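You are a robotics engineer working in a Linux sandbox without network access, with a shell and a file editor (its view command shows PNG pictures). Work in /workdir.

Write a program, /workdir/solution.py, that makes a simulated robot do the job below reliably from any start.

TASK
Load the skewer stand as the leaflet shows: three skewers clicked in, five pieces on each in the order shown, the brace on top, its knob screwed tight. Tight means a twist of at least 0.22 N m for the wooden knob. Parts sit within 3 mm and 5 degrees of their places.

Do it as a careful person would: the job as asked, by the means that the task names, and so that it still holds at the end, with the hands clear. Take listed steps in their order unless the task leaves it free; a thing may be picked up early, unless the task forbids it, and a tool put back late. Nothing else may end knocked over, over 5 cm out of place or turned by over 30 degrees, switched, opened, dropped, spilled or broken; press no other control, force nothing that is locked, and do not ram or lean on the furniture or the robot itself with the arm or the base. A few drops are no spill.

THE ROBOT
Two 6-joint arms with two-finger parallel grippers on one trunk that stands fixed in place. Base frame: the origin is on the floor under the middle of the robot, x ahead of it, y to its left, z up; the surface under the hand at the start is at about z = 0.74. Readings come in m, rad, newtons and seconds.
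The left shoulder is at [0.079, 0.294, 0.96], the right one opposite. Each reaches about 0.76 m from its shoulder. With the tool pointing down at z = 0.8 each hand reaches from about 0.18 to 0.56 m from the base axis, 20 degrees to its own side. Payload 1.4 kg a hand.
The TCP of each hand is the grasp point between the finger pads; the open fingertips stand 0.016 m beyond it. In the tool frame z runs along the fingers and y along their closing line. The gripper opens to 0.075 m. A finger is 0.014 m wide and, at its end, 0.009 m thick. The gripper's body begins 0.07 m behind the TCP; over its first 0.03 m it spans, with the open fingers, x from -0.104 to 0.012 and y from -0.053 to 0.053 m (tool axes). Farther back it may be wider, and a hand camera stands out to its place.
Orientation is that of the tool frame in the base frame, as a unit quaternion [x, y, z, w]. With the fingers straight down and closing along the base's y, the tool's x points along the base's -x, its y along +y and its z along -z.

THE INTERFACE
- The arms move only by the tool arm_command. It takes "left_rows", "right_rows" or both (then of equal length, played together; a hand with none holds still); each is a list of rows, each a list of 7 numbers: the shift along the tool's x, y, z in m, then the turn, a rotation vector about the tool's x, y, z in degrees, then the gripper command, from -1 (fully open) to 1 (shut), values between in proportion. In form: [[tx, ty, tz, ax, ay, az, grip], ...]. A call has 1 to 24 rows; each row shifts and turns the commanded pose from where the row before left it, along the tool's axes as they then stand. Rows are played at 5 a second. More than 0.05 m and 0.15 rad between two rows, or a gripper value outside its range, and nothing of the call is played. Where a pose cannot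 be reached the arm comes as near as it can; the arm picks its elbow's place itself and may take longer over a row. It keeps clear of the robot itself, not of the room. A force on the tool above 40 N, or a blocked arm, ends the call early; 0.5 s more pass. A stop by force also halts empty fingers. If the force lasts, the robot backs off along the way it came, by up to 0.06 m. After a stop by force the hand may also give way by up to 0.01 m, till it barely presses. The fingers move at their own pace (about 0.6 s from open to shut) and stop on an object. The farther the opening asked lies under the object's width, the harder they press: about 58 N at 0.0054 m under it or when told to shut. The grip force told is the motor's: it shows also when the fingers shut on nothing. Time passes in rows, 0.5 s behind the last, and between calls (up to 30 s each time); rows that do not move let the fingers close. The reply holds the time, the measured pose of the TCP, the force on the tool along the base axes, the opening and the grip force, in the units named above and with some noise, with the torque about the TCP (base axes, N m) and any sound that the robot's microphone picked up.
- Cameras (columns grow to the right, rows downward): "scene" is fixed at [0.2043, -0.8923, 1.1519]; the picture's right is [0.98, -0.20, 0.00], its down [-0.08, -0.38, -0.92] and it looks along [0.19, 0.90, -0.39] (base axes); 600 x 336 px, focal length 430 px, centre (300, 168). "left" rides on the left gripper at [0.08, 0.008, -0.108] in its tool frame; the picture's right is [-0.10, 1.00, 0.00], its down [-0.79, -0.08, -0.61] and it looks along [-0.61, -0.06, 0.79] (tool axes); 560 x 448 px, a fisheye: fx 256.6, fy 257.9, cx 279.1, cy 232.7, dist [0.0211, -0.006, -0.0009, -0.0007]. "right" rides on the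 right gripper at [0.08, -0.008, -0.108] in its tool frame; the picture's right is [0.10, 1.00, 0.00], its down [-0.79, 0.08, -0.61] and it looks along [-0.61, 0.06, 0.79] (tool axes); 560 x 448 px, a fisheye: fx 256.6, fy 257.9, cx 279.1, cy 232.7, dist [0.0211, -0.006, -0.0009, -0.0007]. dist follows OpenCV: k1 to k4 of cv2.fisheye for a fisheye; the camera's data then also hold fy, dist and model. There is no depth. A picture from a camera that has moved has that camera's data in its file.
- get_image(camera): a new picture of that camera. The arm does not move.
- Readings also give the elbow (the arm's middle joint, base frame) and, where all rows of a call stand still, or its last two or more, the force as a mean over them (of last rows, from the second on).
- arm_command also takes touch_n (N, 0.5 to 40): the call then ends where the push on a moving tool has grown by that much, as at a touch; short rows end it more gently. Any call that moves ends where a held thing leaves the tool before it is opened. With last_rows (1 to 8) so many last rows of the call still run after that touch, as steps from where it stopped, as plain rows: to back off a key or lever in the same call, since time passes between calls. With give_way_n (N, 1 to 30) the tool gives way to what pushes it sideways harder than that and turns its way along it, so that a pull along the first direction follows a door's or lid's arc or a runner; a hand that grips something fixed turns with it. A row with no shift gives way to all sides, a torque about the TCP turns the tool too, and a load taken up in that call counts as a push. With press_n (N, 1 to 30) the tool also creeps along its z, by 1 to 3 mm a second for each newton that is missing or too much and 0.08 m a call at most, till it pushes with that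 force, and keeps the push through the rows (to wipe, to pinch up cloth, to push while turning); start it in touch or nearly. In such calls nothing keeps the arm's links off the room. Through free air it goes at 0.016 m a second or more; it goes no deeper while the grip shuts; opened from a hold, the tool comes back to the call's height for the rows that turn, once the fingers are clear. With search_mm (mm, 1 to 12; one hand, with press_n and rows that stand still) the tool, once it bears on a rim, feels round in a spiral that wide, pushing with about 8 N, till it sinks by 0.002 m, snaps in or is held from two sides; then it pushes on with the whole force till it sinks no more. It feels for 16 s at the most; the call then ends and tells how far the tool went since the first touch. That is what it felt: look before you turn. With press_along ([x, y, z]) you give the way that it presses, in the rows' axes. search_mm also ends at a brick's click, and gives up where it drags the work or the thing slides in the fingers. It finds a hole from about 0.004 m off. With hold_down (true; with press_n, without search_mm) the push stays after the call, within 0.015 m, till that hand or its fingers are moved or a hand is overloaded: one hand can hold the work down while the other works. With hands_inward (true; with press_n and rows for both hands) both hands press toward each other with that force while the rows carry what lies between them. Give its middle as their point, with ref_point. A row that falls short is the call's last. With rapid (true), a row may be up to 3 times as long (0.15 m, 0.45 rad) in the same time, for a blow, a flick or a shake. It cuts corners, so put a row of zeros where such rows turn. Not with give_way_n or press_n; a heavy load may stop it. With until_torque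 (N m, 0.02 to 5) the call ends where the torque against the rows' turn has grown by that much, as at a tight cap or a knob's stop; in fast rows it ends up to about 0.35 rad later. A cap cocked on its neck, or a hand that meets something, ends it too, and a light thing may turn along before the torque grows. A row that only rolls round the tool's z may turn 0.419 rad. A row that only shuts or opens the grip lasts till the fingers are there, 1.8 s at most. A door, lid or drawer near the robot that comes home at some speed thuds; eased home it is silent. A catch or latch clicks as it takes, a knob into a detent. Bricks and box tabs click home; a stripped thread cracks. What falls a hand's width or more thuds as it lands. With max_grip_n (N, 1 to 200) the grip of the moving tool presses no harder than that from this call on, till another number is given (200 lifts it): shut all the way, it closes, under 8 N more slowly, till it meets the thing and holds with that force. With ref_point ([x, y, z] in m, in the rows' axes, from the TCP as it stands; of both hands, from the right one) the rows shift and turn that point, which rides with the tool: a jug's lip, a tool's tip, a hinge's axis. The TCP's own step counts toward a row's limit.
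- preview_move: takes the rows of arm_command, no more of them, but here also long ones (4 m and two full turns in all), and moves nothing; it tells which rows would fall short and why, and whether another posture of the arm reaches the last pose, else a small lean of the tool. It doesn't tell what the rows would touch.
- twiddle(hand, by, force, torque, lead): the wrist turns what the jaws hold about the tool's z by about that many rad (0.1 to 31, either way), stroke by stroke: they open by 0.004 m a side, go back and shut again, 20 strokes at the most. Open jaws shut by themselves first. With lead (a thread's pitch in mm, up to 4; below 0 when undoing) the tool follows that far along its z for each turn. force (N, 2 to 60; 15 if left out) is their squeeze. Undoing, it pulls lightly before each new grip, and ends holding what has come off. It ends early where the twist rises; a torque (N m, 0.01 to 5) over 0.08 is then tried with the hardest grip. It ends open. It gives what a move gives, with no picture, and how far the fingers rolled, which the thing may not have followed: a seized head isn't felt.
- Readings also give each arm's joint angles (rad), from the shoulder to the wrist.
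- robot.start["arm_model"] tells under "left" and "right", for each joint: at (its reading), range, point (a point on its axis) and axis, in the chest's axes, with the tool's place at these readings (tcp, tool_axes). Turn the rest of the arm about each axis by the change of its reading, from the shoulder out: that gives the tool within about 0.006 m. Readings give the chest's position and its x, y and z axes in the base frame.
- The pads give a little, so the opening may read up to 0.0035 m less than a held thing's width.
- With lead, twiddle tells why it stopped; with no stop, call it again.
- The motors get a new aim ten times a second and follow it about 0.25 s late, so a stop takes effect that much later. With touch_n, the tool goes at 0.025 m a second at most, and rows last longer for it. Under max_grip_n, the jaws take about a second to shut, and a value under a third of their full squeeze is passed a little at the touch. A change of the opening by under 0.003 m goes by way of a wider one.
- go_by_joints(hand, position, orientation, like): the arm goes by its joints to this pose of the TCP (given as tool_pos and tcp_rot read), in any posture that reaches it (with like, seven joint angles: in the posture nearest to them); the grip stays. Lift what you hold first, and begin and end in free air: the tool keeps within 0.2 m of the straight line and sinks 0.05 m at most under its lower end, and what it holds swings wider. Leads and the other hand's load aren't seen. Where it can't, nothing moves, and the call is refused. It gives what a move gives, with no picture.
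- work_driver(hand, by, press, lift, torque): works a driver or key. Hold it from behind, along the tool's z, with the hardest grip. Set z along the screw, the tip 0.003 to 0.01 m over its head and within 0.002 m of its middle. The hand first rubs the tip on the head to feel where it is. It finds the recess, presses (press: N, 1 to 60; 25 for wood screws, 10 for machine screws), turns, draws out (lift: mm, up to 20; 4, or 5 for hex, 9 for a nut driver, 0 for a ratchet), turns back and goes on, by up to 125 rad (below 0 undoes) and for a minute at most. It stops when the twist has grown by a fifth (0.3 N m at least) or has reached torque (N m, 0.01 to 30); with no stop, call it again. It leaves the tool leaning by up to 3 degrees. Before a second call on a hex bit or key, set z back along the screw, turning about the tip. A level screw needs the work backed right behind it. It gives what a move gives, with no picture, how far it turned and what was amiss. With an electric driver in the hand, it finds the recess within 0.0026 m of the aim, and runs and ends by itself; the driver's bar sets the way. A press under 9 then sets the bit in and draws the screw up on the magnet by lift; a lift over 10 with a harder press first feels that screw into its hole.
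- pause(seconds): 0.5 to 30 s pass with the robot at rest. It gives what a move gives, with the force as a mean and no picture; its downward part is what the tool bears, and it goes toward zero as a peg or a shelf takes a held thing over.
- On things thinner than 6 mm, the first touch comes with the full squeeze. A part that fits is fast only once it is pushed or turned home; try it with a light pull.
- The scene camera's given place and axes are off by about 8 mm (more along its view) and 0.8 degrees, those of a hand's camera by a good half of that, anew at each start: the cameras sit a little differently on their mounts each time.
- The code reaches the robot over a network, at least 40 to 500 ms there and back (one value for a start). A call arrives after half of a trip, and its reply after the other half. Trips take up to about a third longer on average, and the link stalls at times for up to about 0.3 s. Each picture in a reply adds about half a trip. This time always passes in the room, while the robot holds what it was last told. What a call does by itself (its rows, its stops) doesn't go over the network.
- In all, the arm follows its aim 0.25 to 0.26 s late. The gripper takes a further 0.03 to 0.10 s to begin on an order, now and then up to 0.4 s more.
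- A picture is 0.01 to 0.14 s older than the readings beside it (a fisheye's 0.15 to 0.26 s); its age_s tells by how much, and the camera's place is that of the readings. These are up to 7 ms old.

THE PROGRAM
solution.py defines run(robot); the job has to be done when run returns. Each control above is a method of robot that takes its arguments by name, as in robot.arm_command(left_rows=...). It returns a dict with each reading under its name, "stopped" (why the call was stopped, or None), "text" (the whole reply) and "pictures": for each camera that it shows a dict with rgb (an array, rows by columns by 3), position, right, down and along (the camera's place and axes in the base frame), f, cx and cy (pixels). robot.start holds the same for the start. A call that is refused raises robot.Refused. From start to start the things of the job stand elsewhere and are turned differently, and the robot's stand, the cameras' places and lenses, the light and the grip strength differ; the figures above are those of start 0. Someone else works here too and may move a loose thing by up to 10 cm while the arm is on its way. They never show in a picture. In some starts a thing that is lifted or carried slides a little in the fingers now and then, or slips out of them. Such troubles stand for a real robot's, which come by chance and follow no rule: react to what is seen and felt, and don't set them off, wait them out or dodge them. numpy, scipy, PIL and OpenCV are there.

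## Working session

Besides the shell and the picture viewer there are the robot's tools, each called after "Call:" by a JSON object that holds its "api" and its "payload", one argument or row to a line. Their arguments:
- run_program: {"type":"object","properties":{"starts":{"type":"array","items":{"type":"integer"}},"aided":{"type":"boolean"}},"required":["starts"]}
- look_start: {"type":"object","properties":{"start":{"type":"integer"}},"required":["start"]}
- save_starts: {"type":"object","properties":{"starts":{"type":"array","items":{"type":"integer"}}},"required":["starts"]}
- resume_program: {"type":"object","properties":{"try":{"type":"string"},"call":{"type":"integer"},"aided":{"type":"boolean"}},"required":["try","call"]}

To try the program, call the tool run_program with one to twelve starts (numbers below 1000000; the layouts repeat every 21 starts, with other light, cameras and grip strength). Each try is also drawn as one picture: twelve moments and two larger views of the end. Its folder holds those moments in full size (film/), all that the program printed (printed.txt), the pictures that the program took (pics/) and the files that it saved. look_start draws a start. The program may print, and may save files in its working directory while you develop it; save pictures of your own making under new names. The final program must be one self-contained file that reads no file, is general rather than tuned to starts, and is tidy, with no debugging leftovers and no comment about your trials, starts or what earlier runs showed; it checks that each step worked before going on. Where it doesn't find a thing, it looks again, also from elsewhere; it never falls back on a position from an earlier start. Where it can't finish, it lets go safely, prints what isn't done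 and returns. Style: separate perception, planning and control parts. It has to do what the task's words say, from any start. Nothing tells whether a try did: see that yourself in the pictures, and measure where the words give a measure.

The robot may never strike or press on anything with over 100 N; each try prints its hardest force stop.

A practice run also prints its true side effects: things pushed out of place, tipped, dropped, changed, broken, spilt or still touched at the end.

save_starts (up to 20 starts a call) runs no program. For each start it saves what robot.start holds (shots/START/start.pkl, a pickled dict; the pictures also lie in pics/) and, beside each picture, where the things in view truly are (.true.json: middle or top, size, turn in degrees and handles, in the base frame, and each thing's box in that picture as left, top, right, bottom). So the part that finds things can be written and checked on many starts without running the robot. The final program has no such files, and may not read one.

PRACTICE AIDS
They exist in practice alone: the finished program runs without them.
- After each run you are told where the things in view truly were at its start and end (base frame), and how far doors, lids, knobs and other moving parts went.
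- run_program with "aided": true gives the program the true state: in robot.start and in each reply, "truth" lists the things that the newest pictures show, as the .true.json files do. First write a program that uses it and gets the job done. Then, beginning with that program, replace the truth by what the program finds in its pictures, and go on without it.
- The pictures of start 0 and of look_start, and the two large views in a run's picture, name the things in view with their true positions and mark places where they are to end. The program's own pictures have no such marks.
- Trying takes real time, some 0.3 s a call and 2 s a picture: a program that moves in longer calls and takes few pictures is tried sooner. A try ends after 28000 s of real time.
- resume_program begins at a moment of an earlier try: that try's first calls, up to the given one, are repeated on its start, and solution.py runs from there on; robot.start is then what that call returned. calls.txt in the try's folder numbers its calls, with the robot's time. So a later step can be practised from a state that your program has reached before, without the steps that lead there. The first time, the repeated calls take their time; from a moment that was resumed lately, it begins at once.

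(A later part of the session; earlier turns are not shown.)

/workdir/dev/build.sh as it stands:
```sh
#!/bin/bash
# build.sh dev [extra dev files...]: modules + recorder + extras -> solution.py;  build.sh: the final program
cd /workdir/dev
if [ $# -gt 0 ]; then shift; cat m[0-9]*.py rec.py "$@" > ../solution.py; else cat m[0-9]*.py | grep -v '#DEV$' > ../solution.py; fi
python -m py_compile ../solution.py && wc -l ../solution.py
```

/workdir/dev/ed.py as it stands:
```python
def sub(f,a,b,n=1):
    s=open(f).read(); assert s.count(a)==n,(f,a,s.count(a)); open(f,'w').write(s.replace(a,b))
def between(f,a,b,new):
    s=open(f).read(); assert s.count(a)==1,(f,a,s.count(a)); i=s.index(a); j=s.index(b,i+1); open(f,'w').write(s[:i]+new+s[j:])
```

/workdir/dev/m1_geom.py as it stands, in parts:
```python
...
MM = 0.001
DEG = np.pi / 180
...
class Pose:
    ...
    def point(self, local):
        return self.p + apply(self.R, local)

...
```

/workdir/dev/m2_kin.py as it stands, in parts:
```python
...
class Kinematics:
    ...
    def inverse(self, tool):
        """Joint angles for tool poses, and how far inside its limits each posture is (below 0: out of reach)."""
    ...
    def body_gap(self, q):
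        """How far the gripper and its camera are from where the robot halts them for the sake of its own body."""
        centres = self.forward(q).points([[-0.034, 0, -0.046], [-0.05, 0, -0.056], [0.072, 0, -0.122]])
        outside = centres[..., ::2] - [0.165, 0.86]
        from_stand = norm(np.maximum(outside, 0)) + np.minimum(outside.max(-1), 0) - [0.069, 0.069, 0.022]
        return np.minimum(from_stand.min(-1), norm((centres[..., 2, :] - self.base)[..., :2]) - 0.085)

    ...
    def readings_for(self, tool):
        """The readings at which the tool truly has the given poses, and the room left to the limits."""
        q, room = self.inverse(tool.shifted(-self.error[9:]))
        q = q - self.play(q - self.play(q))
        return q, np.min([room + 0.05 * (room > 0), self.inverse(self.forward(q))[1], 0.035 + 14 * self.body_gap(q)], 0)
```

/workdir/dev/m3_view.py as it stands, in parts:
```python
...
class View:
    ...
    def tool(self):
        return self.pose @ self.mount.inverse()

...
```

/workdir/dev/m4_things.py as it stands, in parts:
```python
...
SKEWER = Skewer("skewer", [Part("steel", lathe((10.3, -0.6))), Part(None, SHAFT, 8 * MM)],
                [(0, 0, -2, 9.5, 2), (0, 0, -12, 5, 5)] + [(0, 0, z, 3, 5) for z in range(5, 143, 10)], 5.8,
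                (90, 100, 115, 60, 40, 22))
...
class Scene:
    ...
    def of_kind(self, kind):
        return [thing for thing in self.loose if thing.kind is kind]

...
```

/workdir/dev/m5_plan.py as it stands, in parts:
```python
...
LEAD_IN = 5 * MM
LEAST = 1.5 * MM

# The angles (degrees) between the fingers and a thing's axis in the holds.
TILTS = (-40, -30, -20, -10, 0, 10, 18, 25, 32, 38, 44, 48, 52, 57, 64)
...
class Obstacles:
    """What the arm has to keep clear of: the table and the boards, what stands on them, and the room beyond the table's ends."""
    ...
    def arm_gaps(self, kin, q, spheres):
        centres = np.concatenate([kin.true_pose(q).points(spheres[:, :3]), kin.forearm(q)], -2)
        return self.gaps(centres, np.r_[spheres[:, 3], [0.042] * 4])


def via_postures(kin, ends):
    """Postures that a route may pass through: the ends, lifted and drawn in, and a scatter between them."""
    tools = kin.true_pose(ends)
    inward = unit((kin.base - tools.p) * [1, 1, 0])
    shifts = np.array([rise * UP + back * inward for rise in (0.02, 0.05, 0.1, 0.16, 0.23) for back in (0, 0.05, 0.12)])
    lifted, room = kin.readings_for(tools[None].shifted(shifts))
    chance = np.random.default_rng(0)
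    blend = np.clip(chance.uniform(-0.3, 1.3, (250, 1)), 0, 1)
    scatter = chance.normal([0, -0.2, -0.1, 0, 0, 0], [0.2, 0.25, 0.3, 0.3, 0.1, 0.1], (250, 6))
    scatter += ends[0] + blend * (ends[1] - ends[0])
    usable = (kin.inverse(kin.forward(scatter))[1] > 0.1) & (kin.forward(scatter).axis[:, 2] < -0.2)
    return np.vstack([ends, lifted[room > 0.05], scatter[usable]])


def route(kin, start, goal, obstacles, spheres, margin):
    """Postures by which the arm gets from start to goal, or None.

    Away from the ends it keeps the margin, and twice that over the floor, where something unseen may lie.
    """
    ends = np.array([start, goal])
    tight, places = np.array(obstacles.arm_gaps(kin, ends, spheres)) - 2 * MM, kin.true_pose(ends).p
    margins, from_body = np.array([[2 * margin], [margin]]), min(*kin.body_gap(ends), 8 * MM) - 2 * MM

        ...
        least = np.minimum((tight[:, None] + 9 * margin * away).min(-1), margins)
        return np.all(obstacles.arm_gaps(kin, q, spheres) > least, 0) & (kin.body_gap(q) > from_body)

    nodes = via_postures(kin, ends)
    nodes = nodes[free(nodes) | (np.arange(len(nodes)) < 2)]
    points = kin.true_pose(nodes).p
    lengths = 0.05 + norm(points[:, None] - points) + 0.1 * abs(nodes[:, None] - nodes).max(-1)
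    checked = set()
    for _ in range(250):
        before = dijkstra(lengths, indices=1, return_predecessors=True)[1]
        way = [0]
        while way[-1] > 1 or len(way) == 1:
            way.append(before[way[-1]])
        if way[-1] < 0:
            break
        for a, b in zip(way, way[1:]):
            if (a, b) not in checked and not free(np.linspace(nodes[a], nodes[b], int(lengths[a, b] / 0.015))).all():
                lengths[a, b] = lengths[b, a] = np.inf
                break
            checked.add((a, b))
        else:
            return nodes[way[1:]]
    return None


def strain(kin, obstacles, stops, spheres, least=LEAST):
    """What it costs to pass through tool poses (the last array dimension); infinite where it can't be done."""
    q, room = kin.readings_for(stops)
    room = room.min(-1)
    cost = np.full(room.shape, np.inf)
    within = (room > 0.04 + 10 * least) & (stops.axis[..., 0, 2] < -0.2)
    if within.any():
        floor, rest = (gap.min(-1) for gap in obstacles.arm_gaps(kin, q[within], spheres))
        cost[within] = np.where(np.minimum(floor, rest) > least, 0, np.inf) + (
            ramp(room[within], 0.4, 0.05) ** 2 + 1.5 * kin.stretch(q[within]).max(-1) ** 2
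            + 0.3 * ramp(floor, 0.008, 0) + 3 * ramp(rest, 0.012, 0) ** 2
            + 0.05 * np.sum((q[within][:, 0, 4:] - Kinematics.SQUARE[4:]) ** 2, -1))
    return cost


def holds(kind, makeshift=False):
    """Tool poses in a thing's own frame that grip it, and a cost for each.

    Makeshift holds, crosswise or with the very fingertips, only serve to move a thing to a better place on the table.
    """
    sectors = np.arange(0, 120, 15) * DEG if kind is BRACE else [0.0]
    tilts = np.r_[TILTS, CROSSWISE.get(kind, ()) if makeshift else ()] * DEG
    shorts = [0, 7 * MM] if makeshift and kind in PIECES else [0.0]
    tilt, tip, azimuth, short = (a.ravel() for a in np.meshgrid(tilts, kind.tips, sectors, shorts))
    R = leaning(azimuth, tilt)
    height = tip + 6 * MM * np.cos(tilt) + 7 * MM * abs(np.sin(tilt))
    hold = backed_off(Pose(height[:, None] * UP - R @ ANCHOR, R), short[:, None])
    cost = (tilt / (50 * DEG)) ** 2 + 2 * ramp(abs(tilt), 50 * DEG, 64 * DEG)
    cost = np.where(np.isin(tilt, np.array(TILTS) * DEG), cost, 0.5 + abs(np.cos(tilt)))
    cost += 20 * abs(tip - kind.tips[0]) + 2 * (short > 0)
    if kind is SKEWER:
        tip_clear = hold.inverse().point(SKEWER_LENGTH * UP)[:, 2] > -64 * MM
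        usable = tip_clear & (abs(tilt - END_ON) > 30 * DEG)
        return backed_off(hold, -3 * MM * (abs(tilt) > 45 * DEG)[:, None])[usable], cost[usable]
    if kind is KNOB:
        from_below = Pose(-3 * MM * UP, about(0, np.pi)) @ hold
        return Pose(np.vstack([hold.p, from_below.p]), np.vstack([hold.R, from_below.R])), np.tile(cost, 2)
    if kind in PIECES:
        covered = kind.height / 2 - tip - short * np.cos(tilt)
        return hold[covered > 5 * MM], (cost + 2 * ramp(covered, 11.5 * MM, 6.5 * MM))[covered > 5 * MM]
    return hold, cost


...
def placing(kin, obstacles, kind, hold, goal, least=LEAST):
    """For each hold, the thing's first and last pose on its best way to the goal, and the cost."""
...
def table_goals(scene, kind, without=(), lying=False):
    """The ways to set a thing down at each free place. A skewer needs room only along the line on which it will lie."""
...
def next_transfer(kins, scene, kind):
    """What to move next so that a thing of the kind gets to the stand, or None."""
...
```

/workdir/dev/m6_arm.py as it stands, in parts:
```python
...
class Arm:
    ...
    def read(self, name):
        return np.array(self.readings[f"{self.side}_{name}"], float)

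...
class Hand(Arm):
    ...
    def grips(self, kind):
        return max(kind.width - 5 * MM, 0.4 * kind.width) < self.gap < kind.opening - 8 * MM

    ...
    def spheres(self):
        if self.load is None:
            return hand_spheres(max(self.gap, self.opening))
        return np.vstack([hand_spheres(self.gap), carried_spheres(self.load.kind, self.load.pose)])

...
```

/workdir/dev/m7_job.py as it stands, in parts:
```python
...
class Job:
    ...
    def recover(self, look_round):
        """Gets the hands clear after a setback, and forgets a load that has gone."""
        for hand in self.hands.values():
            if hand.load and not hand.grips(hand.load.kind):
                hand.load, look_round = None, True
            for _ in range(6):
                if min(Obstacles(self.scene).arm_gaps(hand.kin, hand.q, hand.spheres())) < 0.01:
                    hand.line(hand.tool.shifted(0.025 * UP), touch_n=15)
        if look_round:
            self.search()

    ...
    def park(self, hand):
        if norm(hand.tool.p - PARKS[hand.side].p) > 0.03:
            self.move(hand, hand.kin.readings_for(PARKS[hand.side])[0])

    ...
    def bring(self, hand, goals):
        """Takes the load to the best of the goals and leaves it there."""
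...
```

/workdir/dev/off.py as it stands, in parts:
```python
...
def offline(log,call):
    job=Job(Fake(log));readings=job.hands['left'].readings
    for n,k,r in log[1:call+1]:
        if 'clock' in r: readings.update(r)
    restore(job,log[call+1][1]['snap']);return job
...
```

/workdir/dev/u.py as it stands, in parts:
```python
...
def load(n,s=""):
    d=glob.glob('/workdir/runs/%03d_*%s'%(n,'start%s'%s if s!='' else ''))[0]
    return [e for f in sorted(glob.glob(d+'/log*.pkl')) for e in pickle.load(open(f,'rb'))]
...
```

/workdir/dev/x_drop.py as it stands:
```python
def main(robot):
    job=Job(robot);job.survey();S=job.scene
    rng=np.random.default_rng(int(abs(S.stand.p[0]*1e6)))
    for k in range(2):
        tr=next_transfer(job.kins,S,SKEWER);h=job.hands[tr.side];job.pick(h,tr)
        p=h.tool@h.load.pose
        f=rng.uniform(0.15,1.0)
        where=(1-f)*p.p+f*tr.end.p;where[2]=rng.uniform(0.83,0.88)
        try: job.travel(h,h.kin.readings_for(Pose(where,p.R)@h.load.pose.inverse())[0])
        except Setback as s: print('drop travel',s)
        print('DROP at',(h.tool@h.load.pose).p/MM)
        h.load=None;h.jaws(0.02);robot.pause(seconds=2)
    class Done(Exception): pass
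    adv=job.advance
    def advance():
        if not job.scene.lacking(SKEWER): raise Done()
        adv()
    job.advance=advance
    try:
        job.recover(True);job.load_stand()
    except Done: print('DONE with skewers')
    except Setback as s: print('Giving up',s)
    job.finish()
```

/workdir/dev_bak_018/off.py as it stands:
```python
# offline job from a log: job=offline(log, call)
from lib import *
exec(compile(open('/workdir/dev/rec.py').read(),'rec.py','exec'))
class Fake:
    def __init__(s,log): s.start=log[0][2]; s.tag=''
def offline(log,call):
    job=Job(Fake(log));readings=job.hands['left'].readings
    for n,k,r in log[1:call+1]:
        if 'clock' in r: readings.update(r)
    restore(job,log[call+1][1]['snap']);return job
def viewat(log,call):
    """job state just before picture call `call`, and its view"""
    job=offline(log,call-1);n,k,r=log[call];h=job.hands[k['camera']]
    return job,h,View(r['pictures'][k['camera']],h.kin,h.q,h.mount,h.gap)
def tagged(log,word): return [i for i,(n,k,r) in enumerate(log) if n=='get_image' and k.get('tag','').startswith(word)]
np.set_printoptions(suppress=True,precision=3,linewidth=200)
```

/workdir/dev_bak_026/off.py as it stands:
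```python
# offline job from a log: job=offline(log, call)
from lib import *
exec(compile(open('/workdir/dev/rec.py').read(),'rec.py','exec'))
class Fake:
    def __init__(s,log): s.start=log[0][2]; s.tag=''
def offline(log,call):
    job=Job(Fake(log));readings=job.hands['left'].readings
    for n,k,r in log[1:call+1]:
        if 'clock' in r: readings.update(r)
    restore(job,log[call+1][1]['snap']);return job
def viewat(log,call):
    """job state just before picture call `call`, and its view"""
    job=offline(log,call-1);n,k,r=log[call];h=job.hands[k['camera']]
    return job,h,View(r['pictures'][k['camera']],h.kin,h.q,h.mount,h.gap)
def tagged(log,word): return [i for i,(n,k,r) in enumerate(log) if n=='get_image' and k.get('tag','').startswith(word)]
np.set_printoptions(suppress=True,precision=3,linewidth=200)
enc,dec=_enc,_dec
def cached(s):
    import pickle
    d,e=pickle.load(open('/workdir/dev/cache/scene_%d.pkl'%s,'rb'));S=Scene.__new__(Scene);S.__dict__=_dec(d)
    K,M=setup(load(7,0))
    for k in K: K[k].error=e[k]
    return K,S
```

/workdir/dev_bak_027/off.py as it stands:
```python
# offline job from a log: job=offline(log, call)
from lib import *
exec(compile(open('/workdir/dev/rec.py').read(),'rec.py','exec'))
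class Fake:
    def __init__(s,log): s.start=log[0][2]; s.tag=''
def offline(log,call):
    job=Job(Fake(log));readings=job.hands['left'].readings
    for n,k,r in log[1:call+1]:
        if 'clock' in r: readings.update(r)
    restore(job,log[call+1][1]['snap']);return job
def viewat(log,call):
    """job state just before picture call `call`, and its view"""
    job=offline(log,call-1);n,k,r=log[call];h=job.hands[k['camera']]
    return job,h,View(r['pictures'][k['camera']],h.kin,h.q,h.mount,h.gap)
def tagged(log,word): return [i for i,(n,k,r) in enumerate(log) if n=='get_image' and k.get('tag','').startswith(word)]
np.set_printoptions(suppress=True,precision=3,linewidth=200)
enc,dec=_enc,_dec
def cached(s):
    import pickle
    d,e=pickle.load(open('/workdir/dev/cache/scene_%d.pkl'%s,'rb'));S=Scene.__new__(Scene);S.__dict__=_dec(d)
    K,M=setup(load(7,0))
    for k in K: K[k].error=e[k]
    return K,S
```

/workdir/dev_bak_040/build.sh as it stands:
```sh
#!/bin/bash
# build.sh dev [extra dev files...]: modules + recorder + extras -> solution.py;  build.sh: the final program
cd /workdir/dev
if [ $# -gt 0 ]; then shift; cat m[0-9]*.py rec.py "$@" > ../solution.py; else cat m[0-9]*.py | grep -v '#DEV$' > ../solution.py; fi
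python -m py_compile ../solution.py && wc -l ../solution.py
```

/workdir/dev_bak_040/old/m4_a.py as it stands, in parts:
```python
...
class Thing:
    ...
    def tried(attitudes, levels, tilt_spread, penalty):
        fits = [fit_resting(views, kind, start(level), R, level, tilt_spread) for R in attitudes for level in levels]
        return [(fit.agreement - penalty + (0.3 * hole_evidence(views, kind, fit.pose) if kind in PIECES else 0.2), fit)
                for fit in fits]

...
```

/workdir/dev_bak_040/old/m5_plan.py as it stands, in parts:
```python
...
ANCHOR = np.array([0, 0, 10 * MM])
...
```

```bash
cd /workdir/dev; sed -n 256,442p m5_plan.py; cat > _a.py <<'EOF'
from off import *
log=load(45,2);print(len(log))
job=offline(log,len(log)-2);S=job.scene;h=job.hands['right']
print([ (t.pose.p/MM,t.pose.axis) for t in S.of_kind(SKEWER)], (h.tool@h.load.pose).p/MM,(h.tool@h.load.pose).axis)
print(Obstacles(S).arm_gaps(h.kin,h.q,h.spheres()),h.kin.body_gap(h.q),h.tool.p,h.q)
for c in range(108,len(log)): print(c,log[c][0],log[c][2].get('right_tool_pos'),log[c][2].get('stopped'))
EOF
python3 _a.py
```

```text
def free_places(scene, obstacles, reach):
    """Places on the table or on a board with level room for reach all round, the roomiest first."""
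    spots, places = [], []
    for x, y in itertools.product(np.arange(0.22 + reach, 0.58, 0.035), np.arange(-0.53 + reach, 0.4, 0.035)):
        at = np.array([x, y, TABLE])
        at[2], distance = scene.levels(at)[-1], norm((at - scene.stand.p)[:2])
        room = obstacles.gaps(np.array([[at + 0.015 * UP]]), reach)[1][0]
        level = abs(scene.over_edge(at)) > min(reach, 0.03) + 0.005 and scene.off_table(at) < -reach - 0.045
        if level and room > 0.012 and distance > 0.11:
            spots.append((min(room, 0.06) - 0.2 * distance, at))
    for _, at in sorted(spots, key=lambda spot: -spot[0]):
        places += [at] * all(norm(at - other) > 0.06 for other in places)
    return places[:20]


def table_goals(scene, kind, without=(), lying=False):
    """The ways to set a thing down at each free place. A skewer needs room only along the line on which it will lie."""
    tilts = np.array((LYING if lying or kind is SKEWER else UPRIGHT)[kind]) * DEG
    attitudes = (spins(0).R[:, None] @ about(1, np.union1d(tilts, -tilts))).reshape(-1, 3, 3)
    costs = 3 * abs(angle_between(attitudes[..., 2], UP) - tilts[0])[:, None] + [np.inf, 0]
    middle = (kind.body[:, 2].max() + kind.body[:, 2].min()) / 2 * UP
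    origins = -(attitudes @ middle) * [1, 1, 0] - np.outer(lowest(kind, attitudes), UP)
    obstacles, goals = Obstacles(scene, without), []
    for at in free_places(scene, obstacles, 0.025 if kind is SKEWER else norm(kind.body - middle).max()):
        clear = np.ones(len(attitudes), bool)
        if kind is SKEWER:
            lines = at + 0.012 * UP + unit(attitudes[:, None, :, 2] * [1, 1, 0]) * np.linspace(-0.09, 0.09, 13)[:, None]
            floor, rest = obstacles.gaps(lines, 0.009)
            clear = (floor > 0) & (rest > 0.008) & (scene.off_table(lines).max(-1) < -0.04)
        if clear.any():
            ways = Pose(at + origins, attitudes)[clear][:, None].shifted(np.outer([LIFT, 0], UP))
            goals.append(Goal(ways, costs[clear], None, None))
    return goals


def rested(kind, pose):
    """How a thing comes to rest that is let go on the table at pose."""
    tilt = LYING[kind][0] * DEG if kind in LYING and angle_between(pose.axis, UP) > 35 * DEG else 0.0
    R = turn_onto(pose.axis, np.cos(tilt) * UP + np.sin(tilt) * unit(pose.axis * [1, 1, 0])) @ pose.R
    return Pose(pose.p + (lowest(kind, pose.R) - lowest(kind, R)) * UP, R)


# One hand takes thing with the tool at grasp, that is by hold, and lets go of it at the pose end of goal.
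Transfer = collections.namedtuple("Transfer", "cost side thing grasp hold goal end")


def transfers(kins, scene, things, goals, without=()):
    """For each pair of a thing and the index of a goal, the cheapest transfer, where there is any."""
    kind, found = things[0].kind, {}
    hold, awkward = holds(kind, makeshift=goals[0].seat is None)
    for side, kin in kins.items():
        picks = [picking(kin, Obstacles(scene, [thing, *without]), thing, hold) for thing in things]
        usable = np.flatnonzero(np.any([np.isfinite(cost) for _, cost in picks], 0))
        for index, goal in enumerate(goals if len(usable) else ()):
            gone = things if len(things) == 1 else []
            _, ends, place = placing(kin, Obstacles(scene, [*gone, *without]), kind, hold[usable], goal)
            for thing, (grasps, pick) in zip(things, picks):
                total = (awkward + pick)[usable] + place
                best = total.argmin()
                if total[best] < found.get((thing, index), [np.inf])[0]:
                    found[thing, index] = Transfer(total[best], side, thing, grasps[usable[best]], hold[usable[best]],
                                                   goal, ends[best])
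    return found


def cheapest(options):
    return min(filter(None, options), key=lambda option: option.cost, default=None)


def direct_transfer(kins, scene, things, goals):
    """The first step of the cheapest way to bring things to goals, each with one hand and one grip, or None."""
    found = transfers(kins, scene, things, goals)
    slots = [*range(len(goals)), *[None] * (len(things) - len(goals))]
    plans = [[found[pair] for pair in zip(things, order) if pair in found] for order in set(itertools.permutations(slots))]
    return cheapest(min(plans, key=lambda plan: sum(step.cost - 20 for step in plan)))


def detour(kins, scene, thing, goals):
    """The cheapest transfer to a place on the table from which the thing can go on to one of the goals, or None.

    A knob has to stand upright before it goes on. One on its head is turned over in two goes, by way of its side.
    """
    kind, best = thing.kind, None
    upturned, lying = kind is KNOB and thing.pose.axis[2] < -0.5, kind in LYING and abs(thing.pose.axis[2]) < 0.5
    upright = [] if kind is SKEWER else table_goals(scene, kind, [thing])
    places = upright * (not upturned) + (table_goals(scene, kind, [thing], lying=True) if upturned or lying else [])
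    firsts = transfers(kins, scene, [thing], places).values() if places else []
    for first in sorted(firsts, key=lambda first: first.cost):
        if best and best.cost < first.cost + 1:
            break
        put = Thing(kind, rested(kind, first.end))
        unready = kind is KNOB and put.pose.axis[2] < 0.9
        onward = cheapest(transfers(kins, scene, [put], upright[:5] if unready else goals, [thing]).values())
        if onward:
            best = cheapest([best, first._replace(cost=first.cost + onward.cost + 2 * (unready and not upturned))])
    return best


def clearing(kins, scene, thing):
    """A transfer that takes away the nearest piece or the knob that hinders the taking of a thing, or None."""
    near = sorted((other for other in scene.loose if other is not thing and other.kind.skin),
                  key=lambda other: norm(other.pose.p - thing.pose.p))[:4]

    def ways(gone):
        return sum(np.isfinite(picking(kin, Obstacles(scene, [thing, *gone]), thing, holds(thing.kind)[0])[1]).sum()
                   for kin in kins.values())

    for other in sorted(near, key=lambda other: -ways([other])):
        if ways(near) > ways([]):
            away = cheapest(transfers(kins, scene, [other], table_goals(scene, other.kind)[:8]).values())
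            if away:
                return away
    return None


def next_transfer(kins, scene, kind):
    """What to move next so that a thing of the kind gets to the stand, or None."""
    things, goals = scene.of_kind(kind), open_goals(scene, kind)
    best = direct_transfer(kins, scene, things, goals) if things else None
    if best:
        failures = sum(norm(tried.p - best.grasp.p) < 0.025 for tried in scene.tried)
        best = best._replace(cost=best.cost + max(failures - 1, 0) + 10 * (kind is KNOB and best.thing.pose.axis[2] < 0.9))
    if best is None or best.cost > 4.5:
        detours = [detour(kins, scene, thing, goals) for thing in ([best.thing] if best else things)]
        best = cheapest([best and best._replace(cost=best.cost - 1), *detours])
    return best or cheapest(clearing(kins, scene, thing) for thing in things)


def straying(kins, at):
    """How far a place for the stand lies outside the zone in which both hands work well on it."""
    return max(0.275 - at[0], at[0] - 0.5, *(norm((at - kin.base)[:2]) - 0.585 for kin in kins.values()))


def tray_passes(scene, end):
    """Whether the stand's tray has a free way to the pose end, and bare table there."""
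    rim = scene.stand.toward(end, np.linspace(0, 1, 9)).points(0.1 * heading(np.arange(48) * np.pi / 24) + 0.012 * UP)
    floor, rest = Obstacles(scene.with_stand_at(end.shifted([-9, 0, 0]))).gaps(rim, 0.008)
    return scene.off_table(end.p) < -0.12 and floor[-1] > 3 * MM and rest.min() > min(rest[0] - MM, 6 * MM)


def stand_transfer(kins, scene, end):
    """The cheapest transfer that carries the stand by its stud to the pose end, or None."""
    hold, awkward = holds(STUD)
    usable = np.split(np.arange(len(awkward)), 2)[not scene.lacking(BRACE)]
    hold, options = STUD.twins[None] @ hold[usable][:, None], []
    stops = scene.stand.toward(end, [0, 0.5, 1])
    for side, kin in kins.items():
        cost = awkward[usable, None] + sum(grasping(kin, Obstacles(scene.with_stand_at(stops[i])), STUD, stops[i] @ hold)
                                           for i in range(3))
        best = np.unravel_index(cost.argmin(), cost.shape)
        if np.isfinite(cost[best]):
            options.append(Transfer(cost[best], side, Thing(STUD, scene.stand), scene.stand @ hold[best], hold[best], None, end))
    return cheapest(options)


def homing(kins, free, scene):
    """A transfer by one of the free arms that brings the stand back within good reach, if it has been moved from there."""
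    def cost(shift):
        return 4 * max(straying(kins, scene.stand.p + shift) + 0.03, 0) + norm(shift)

    if straying(kins, scene.stand.p) < 0 or not scene.lacking(KNOB):
        return None
    shifts = sorted(np.mgrid[-8:9, -8:9, 0:1].reshape(3, -1).T * 0.015, key=cost)
    ends = (scene.stand.shifted(shift) for shift in shifts if cost(shift) < cost(np.zeros(3)) - 0.05)
    ends = itertools.islice((end for end in ends if tray_passes(scene, end)), 8)
    return next(filter(None, (stand_transfer(free, scene, end) for end in ends)), None)


def best_stroke(kins, scene, knob):
    """The hand, its first pose and the angle of the longest clockwise stroke round the knob, or None."""
    azimuths, best = np.arange(270, -271, -10) * DEG, (0.0, None)
    obstacles, spheres = Obstacles(scene), hand_spheres(KNOB.opening)
    for (side, kin), tilt in itertools.product(kins.items(), np.arange(0, 31, 5) * DEG):
        R = leaning(azimuths, tilt)
        tools = Pose(knob - 7 * MM * UP - R @ ANCHOR, R)
        usable = np.isfinite(strain(kin, obstacles, tools[:, None].shifted(np.outer([0, -0.008, 0.02], UP)), spheres))
        edges = np.flatnonzero(np.diff(np.r_[0, usable, 0])).reshape(-1, 2)
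        for first, after in edges:
            spare = max(0, after - first - 20) // 2
            angle = azimuths[first + spare] - azimuths[after - 1 - spare]
            if angle - 2 * tilt > best[0]:
                best = (angle - 2 * tilt, (side, tools[first + spare], angle))
    return best[1]


125
[(array([ 572.874, -193.36 ,  750.1  ]), array([ 0.74, -0.67, -0.05]))] [ 194.934 -400.598 1030.387] [ 0.788 -0.212 -0.578]
(np.float64(0.19930106259205255), np.float64(0.13351773453105997)) 0.08196132118968814 [ 0.268 -0.42   0.992] [-0.48   0.005  1.778  1.311  1.573 -0.194]
108 get_image None None
109 arm_command [0.5876, -0.1562, 0.8002] None
110 get_image None None
111 arm_command [0.6082, -0.1533, 0.7748] None
112 arm_command [0.6076, -0.1509, 0.7752] None
113 arm_command [0.6181, -0.1507, 0.7636] None
114 get_image None None
115 arm_command [0.6181, -0.151, 0.7638] None
116 arm_command [0.6189, -0.1509, 0.7625] None
117 arm_command [0.6196, -0.1506, 0.7632] None
118 arm_command [0.6201, -0.1499, 0.7634] None
119 arm_command [0.62, -0.1499, 0.7632] None
120 arm_command [0.6246, -0.149, 0.7655] None
121 arm_command [0.6292, -0.1485, 0.7765] None
122 arm_command [0.6274, -0.1498, 0.8022] None
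123 arm_command [0.2703, -0.419, 0.9886] None
124 end None None
```

```bash
cd /workdir/dev; cat > _a.py <<'EOF'
from off import *
log=load(45,2)
job=offline(log,122);S=job.scene;h=job.hands['right'];O=Obstacles(S)
print(O.arm_gaps(h.kin,h.q,h.spheres()),h.kin.body_gap(h.q),h.tool.p,h.q)
hold=h.load.pose.inverse()
for goal in table_goals(S,SKEWER):
    first,last,cost=(c[0] for c in placing(h.kin,O,SKEWER,hold[None],goal))
    if np.isfinite(cost):
        q=h.kin.readings_for(first@hold)[0]
        print(first.p/MM,first.axis,'%.2f'%cost,q,O.arm_gaps(h.kin,q,h.spheres()),h.kin.body_gap(q),[route(h.kin,h.q,q,O,h.spheres(),m) is not None for m in (0.028,0.016,0.008)])
EOF
python3 _a.py
```

```text
(np.float64(0.03830633728398689), np.float64(0.012254179060459135)) 0.3093798274895134 [ 0.629 -0.169  0.798] [0.281 0.983 1.176 0.335 1.702 0.202]
[388.649 142.779 789.884] [ 0.908 -0.243  0.342] 1.59 [1.043 1.112 0.899 0.677 2.499 1.121] (np.float64(0.028707069470344553), np.float64(0.026142089394908283)) 0.1212635400764363 [False, True, True]
[333.381  73.381 790.254] [ 0.706  0.706 -0.052] 0.21 [0.975 0.861 1.398 0.261 1.671 0.181] (np.float64(0.027354621680516392), np.float64(0.03199957567272696)) 0.09797024937684728 [False, False, False]
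[ 487.    -505.     780.254] [ 0.999  0.    -0.052] 0.22 [-0.399  0.912  1.34   0.305  1.355 -0.319] (np.float64(0.02735470894423551), np.float64(0.016057432396393154)) 0.26273017447939784 [True, True, True]
[ 490.    -257.     790.254] [-0.    -0.999 -0.052] 0.37 [0.056 0.756 1.544 0.825 2.158 1.651] (np.float64(0.027357662099013257), np.float64(0.016663250584874816)) 0.2553685619115024 [True, True, True]
[402.779 198.649 789.884] [-0.243  0.908  0.342] 3.04 [ 0.961  1.274  0.631  0.436  0.875 -0.567] (np.float64(0.028707082265057426), np.float64(0.018840596513885345)) 0.13468080367981425 [True, True, True]
```

```bash
cd /workdir/dev; cat >> _a.py <<'EOF'
import lib,time
src=open('m5_plan.py').read()
i=src.index('def route(');j=src.index('def strain(')
exec(src[i:j].replace('range(250)','range(3000)').replace("            return nodes[way[1:]]","            print('iter',_,len(nodes),len(way));return nodes[way[1:]]").replace("    return None","    print('fail',_,len(nodes));return None"))
q=np.array([0.975,0.861,1.398,0.261,1.671,0.181])
for m in (0.028,0.016,0.008):
    t=time.time();route(h.kin,h.q,q,O,h.spheres(),m);print(time.time()-t)
EOF
python3 _a.py | tail -6
```

```text
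iter 281 139 4
1.3468196392059326
iter 279 153 4
1.3275351524353027
iter 287 165 4
1.3508493900299072
```

```bash
cd /workdir/dev; cat > _e.py <<'EOF'
from ed import *
f='m5_plan.py'
sub(f,"for _ in range(250):","for _ in range(700):")
sub(f,"    chance = np.random.default_rng(0)\n","")
sub(f,"chance.uniform","CHANCE.uniform")
sub(f,"chance.normal","CHANCE.normal")
sub(f,"LEAST = 1.5 * MM\n","LEAST = 1.5 * MM\nCHANCE = np.random.default_rng(0)\n")
sub(f,"""    cost += 20 * abs(tip - kind.tips[0]) + 2 * (short > 0)
""","""    low = (abs(tilt) > 50 * DEG) & (kind is SKEWER)
    cost += 20 * abs(tip - np.where(low, 40 * MM, kind.tips[0])) + 2 * (short > 0)
""")
sub(f,"""    Makeshift holds, crosswise or with the very fingertips, only serve to move a thing to a better place on the table.
""","""    Makeshift holds, crosswise or with the very fingertips, only serve to move a thing to a better place on the table.
    A skewer that is held from the side pivots easily, so it is best held near its collar.
""")
f='m7_job.py'
sub(f,'''        for hand in self.hands.values():
            with contextlib.suppress(Setback):
                if hand.load:
                    self.bring(hand, table_goals(self.scene, hand.load.kind))
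            with contextlib.suppress(Setback):
                self.park(hand)
''','''        for hand in [*self.hands.values()] * 3:
            with contextlib.suppress(Setback):
                if hand.load and hand.grips(hand.load.kind):
                    self.bring(hand, table_goals(self.scene, hand.load.kind))
            with contextlib.suppress(Setback):
                self.park(hand)
''')
EOF
python3 _e.py; cat > _a.py <<'EOF'
from off import *
for r,s,c in [(45,7,138),(45,7,181),(45,11,119),(45,0,117),(45,0,221),(45,0,273),(45,2,108)]:
    log=load(r,s);job=offline(log,c);S=job.scene;S.tried=S.tried[:-1]
    tr=next_transfer(job.kins,S,SKEWER)
    print(r,s,c,tr.side,'cost %.2f'%tr.cost,'hold %.0f'%(np.arcsin(-tr.hold.R[2,0])/DEG),'z',tr.hold.point(ANCHOR)[2]/MM,'to',tr.end.p/MM)
EOF
python3 _a.py; cat t77.py
```

```text
45 7 138 right cost 4.06 hold 57 z 29.504611080663043 to [ 374.312 -120.258  770.492]
45 7 181 right cost 3.63 hold 64 z 67.6066717644614 to [ 374.855 -120.114  770.492]
45 11 119 right cost 3.77 hold 64 z 47.606671764461396 to [ 433.672 -182.164  770.499]
45 0 117 left cost 3.81 hold 57 z 29.504611080663043 to [ 294.998 -115.537  770.511]
45 0 221 right cost 3.07 hold 57 z 29.504611080663043 to [ 391.287 -170.458  770.511]
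45 0 273 right cost 3.56 hold 64 z 29.606671764461396 to [ 294.998 -115.537  770.511]
45 2 108 right cost 6.05 hold 52 z 93.66909084927008 to [333.436  73.436 760.317]
from off import *
import sys
# redo the searches of a run offline
run,s=map(int,sys.argv[1:3]);log=load(run,s);C=tagged(log,'search')
groups=np.split(C,np.flatnonzero(np.diff(C)>12)+1)
groups=[g[i:i+12] for g in groups for i in range(0,len(g),12)] if len(sys.argv)<4 else [[c for c in C if int(sys.argv[3])<=c<=int(sys.argv[4])]]
for g in groups:
    V=[]
    for c in g:
        job,h,v=viewat(log,c);V.append(h.past_the_load(v))
    print(g[0],g[-1],len(g));job.scene.loose=[];job.scene.renew(V)
```

```bash
cd /workdir/dev; ./build.sh dev x_drop.py; cat >> ../solution.py <<'EOF'
EOF
tail -30 rec.py
```

```text
2701 ../solution.py
            snap=s.job and snapshot(s.job)
            r=f(**k); s.log.append((n,dict(k,tag=s.tag,snap=snap),r)); return r
        return g
    def save(s):
        s.log.append(('end',dict(snap=s.job and snapshot(s.job)),{}))
        for i in range(0,len(s.log),70): pickle.dump(s.log[i:i+70],open('log_%02d.pkl'%(i//70),'wb'))
def resumed(robot, folder, call):
    """A job in the state it had after the given call of an earlier try."""
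    log=[e for f in sorted(_glob.glob('/workdir/runs/%s/log*.pkl'%folder)) for e in pickle.load(open(f,'rb'))]
    now=robot.start; robot.start=log[0][2]; job=Job(robot); readings=job.hands['left'].readings
    for n,k,r in log[1:call+1]:
        if 'clock' in r: readings.update(r)
    restore(job,log[call+1][1]['snap']); robot.log=log[:call+1]; robot.n=call; robot.job=job
    return job
_follow=Arm.follow
def _logged(self,goals,*p,**o):
    a=(self.q,self.aim-self.q,self.doubt.copy());r=_follow(self,goals,*p,**o)
    self.robot.log[-1][1]['follow']=(self.side,*a,goals,self.q,self.aim-self.q);return r
Arm.follow=_logged
np.set_printoptions(suppress=True,precision=2,linewidth=200)
_run=run
_init=Job.__init__
def _job_init(self,robot):
    _init(self,robot); robot.job=self
Job.__init__=_job_init
def main(robot): _run(robot)
def run(robot):
    robot=Rec(robot)
    try: main(robot)
    finally: robot.save()
```

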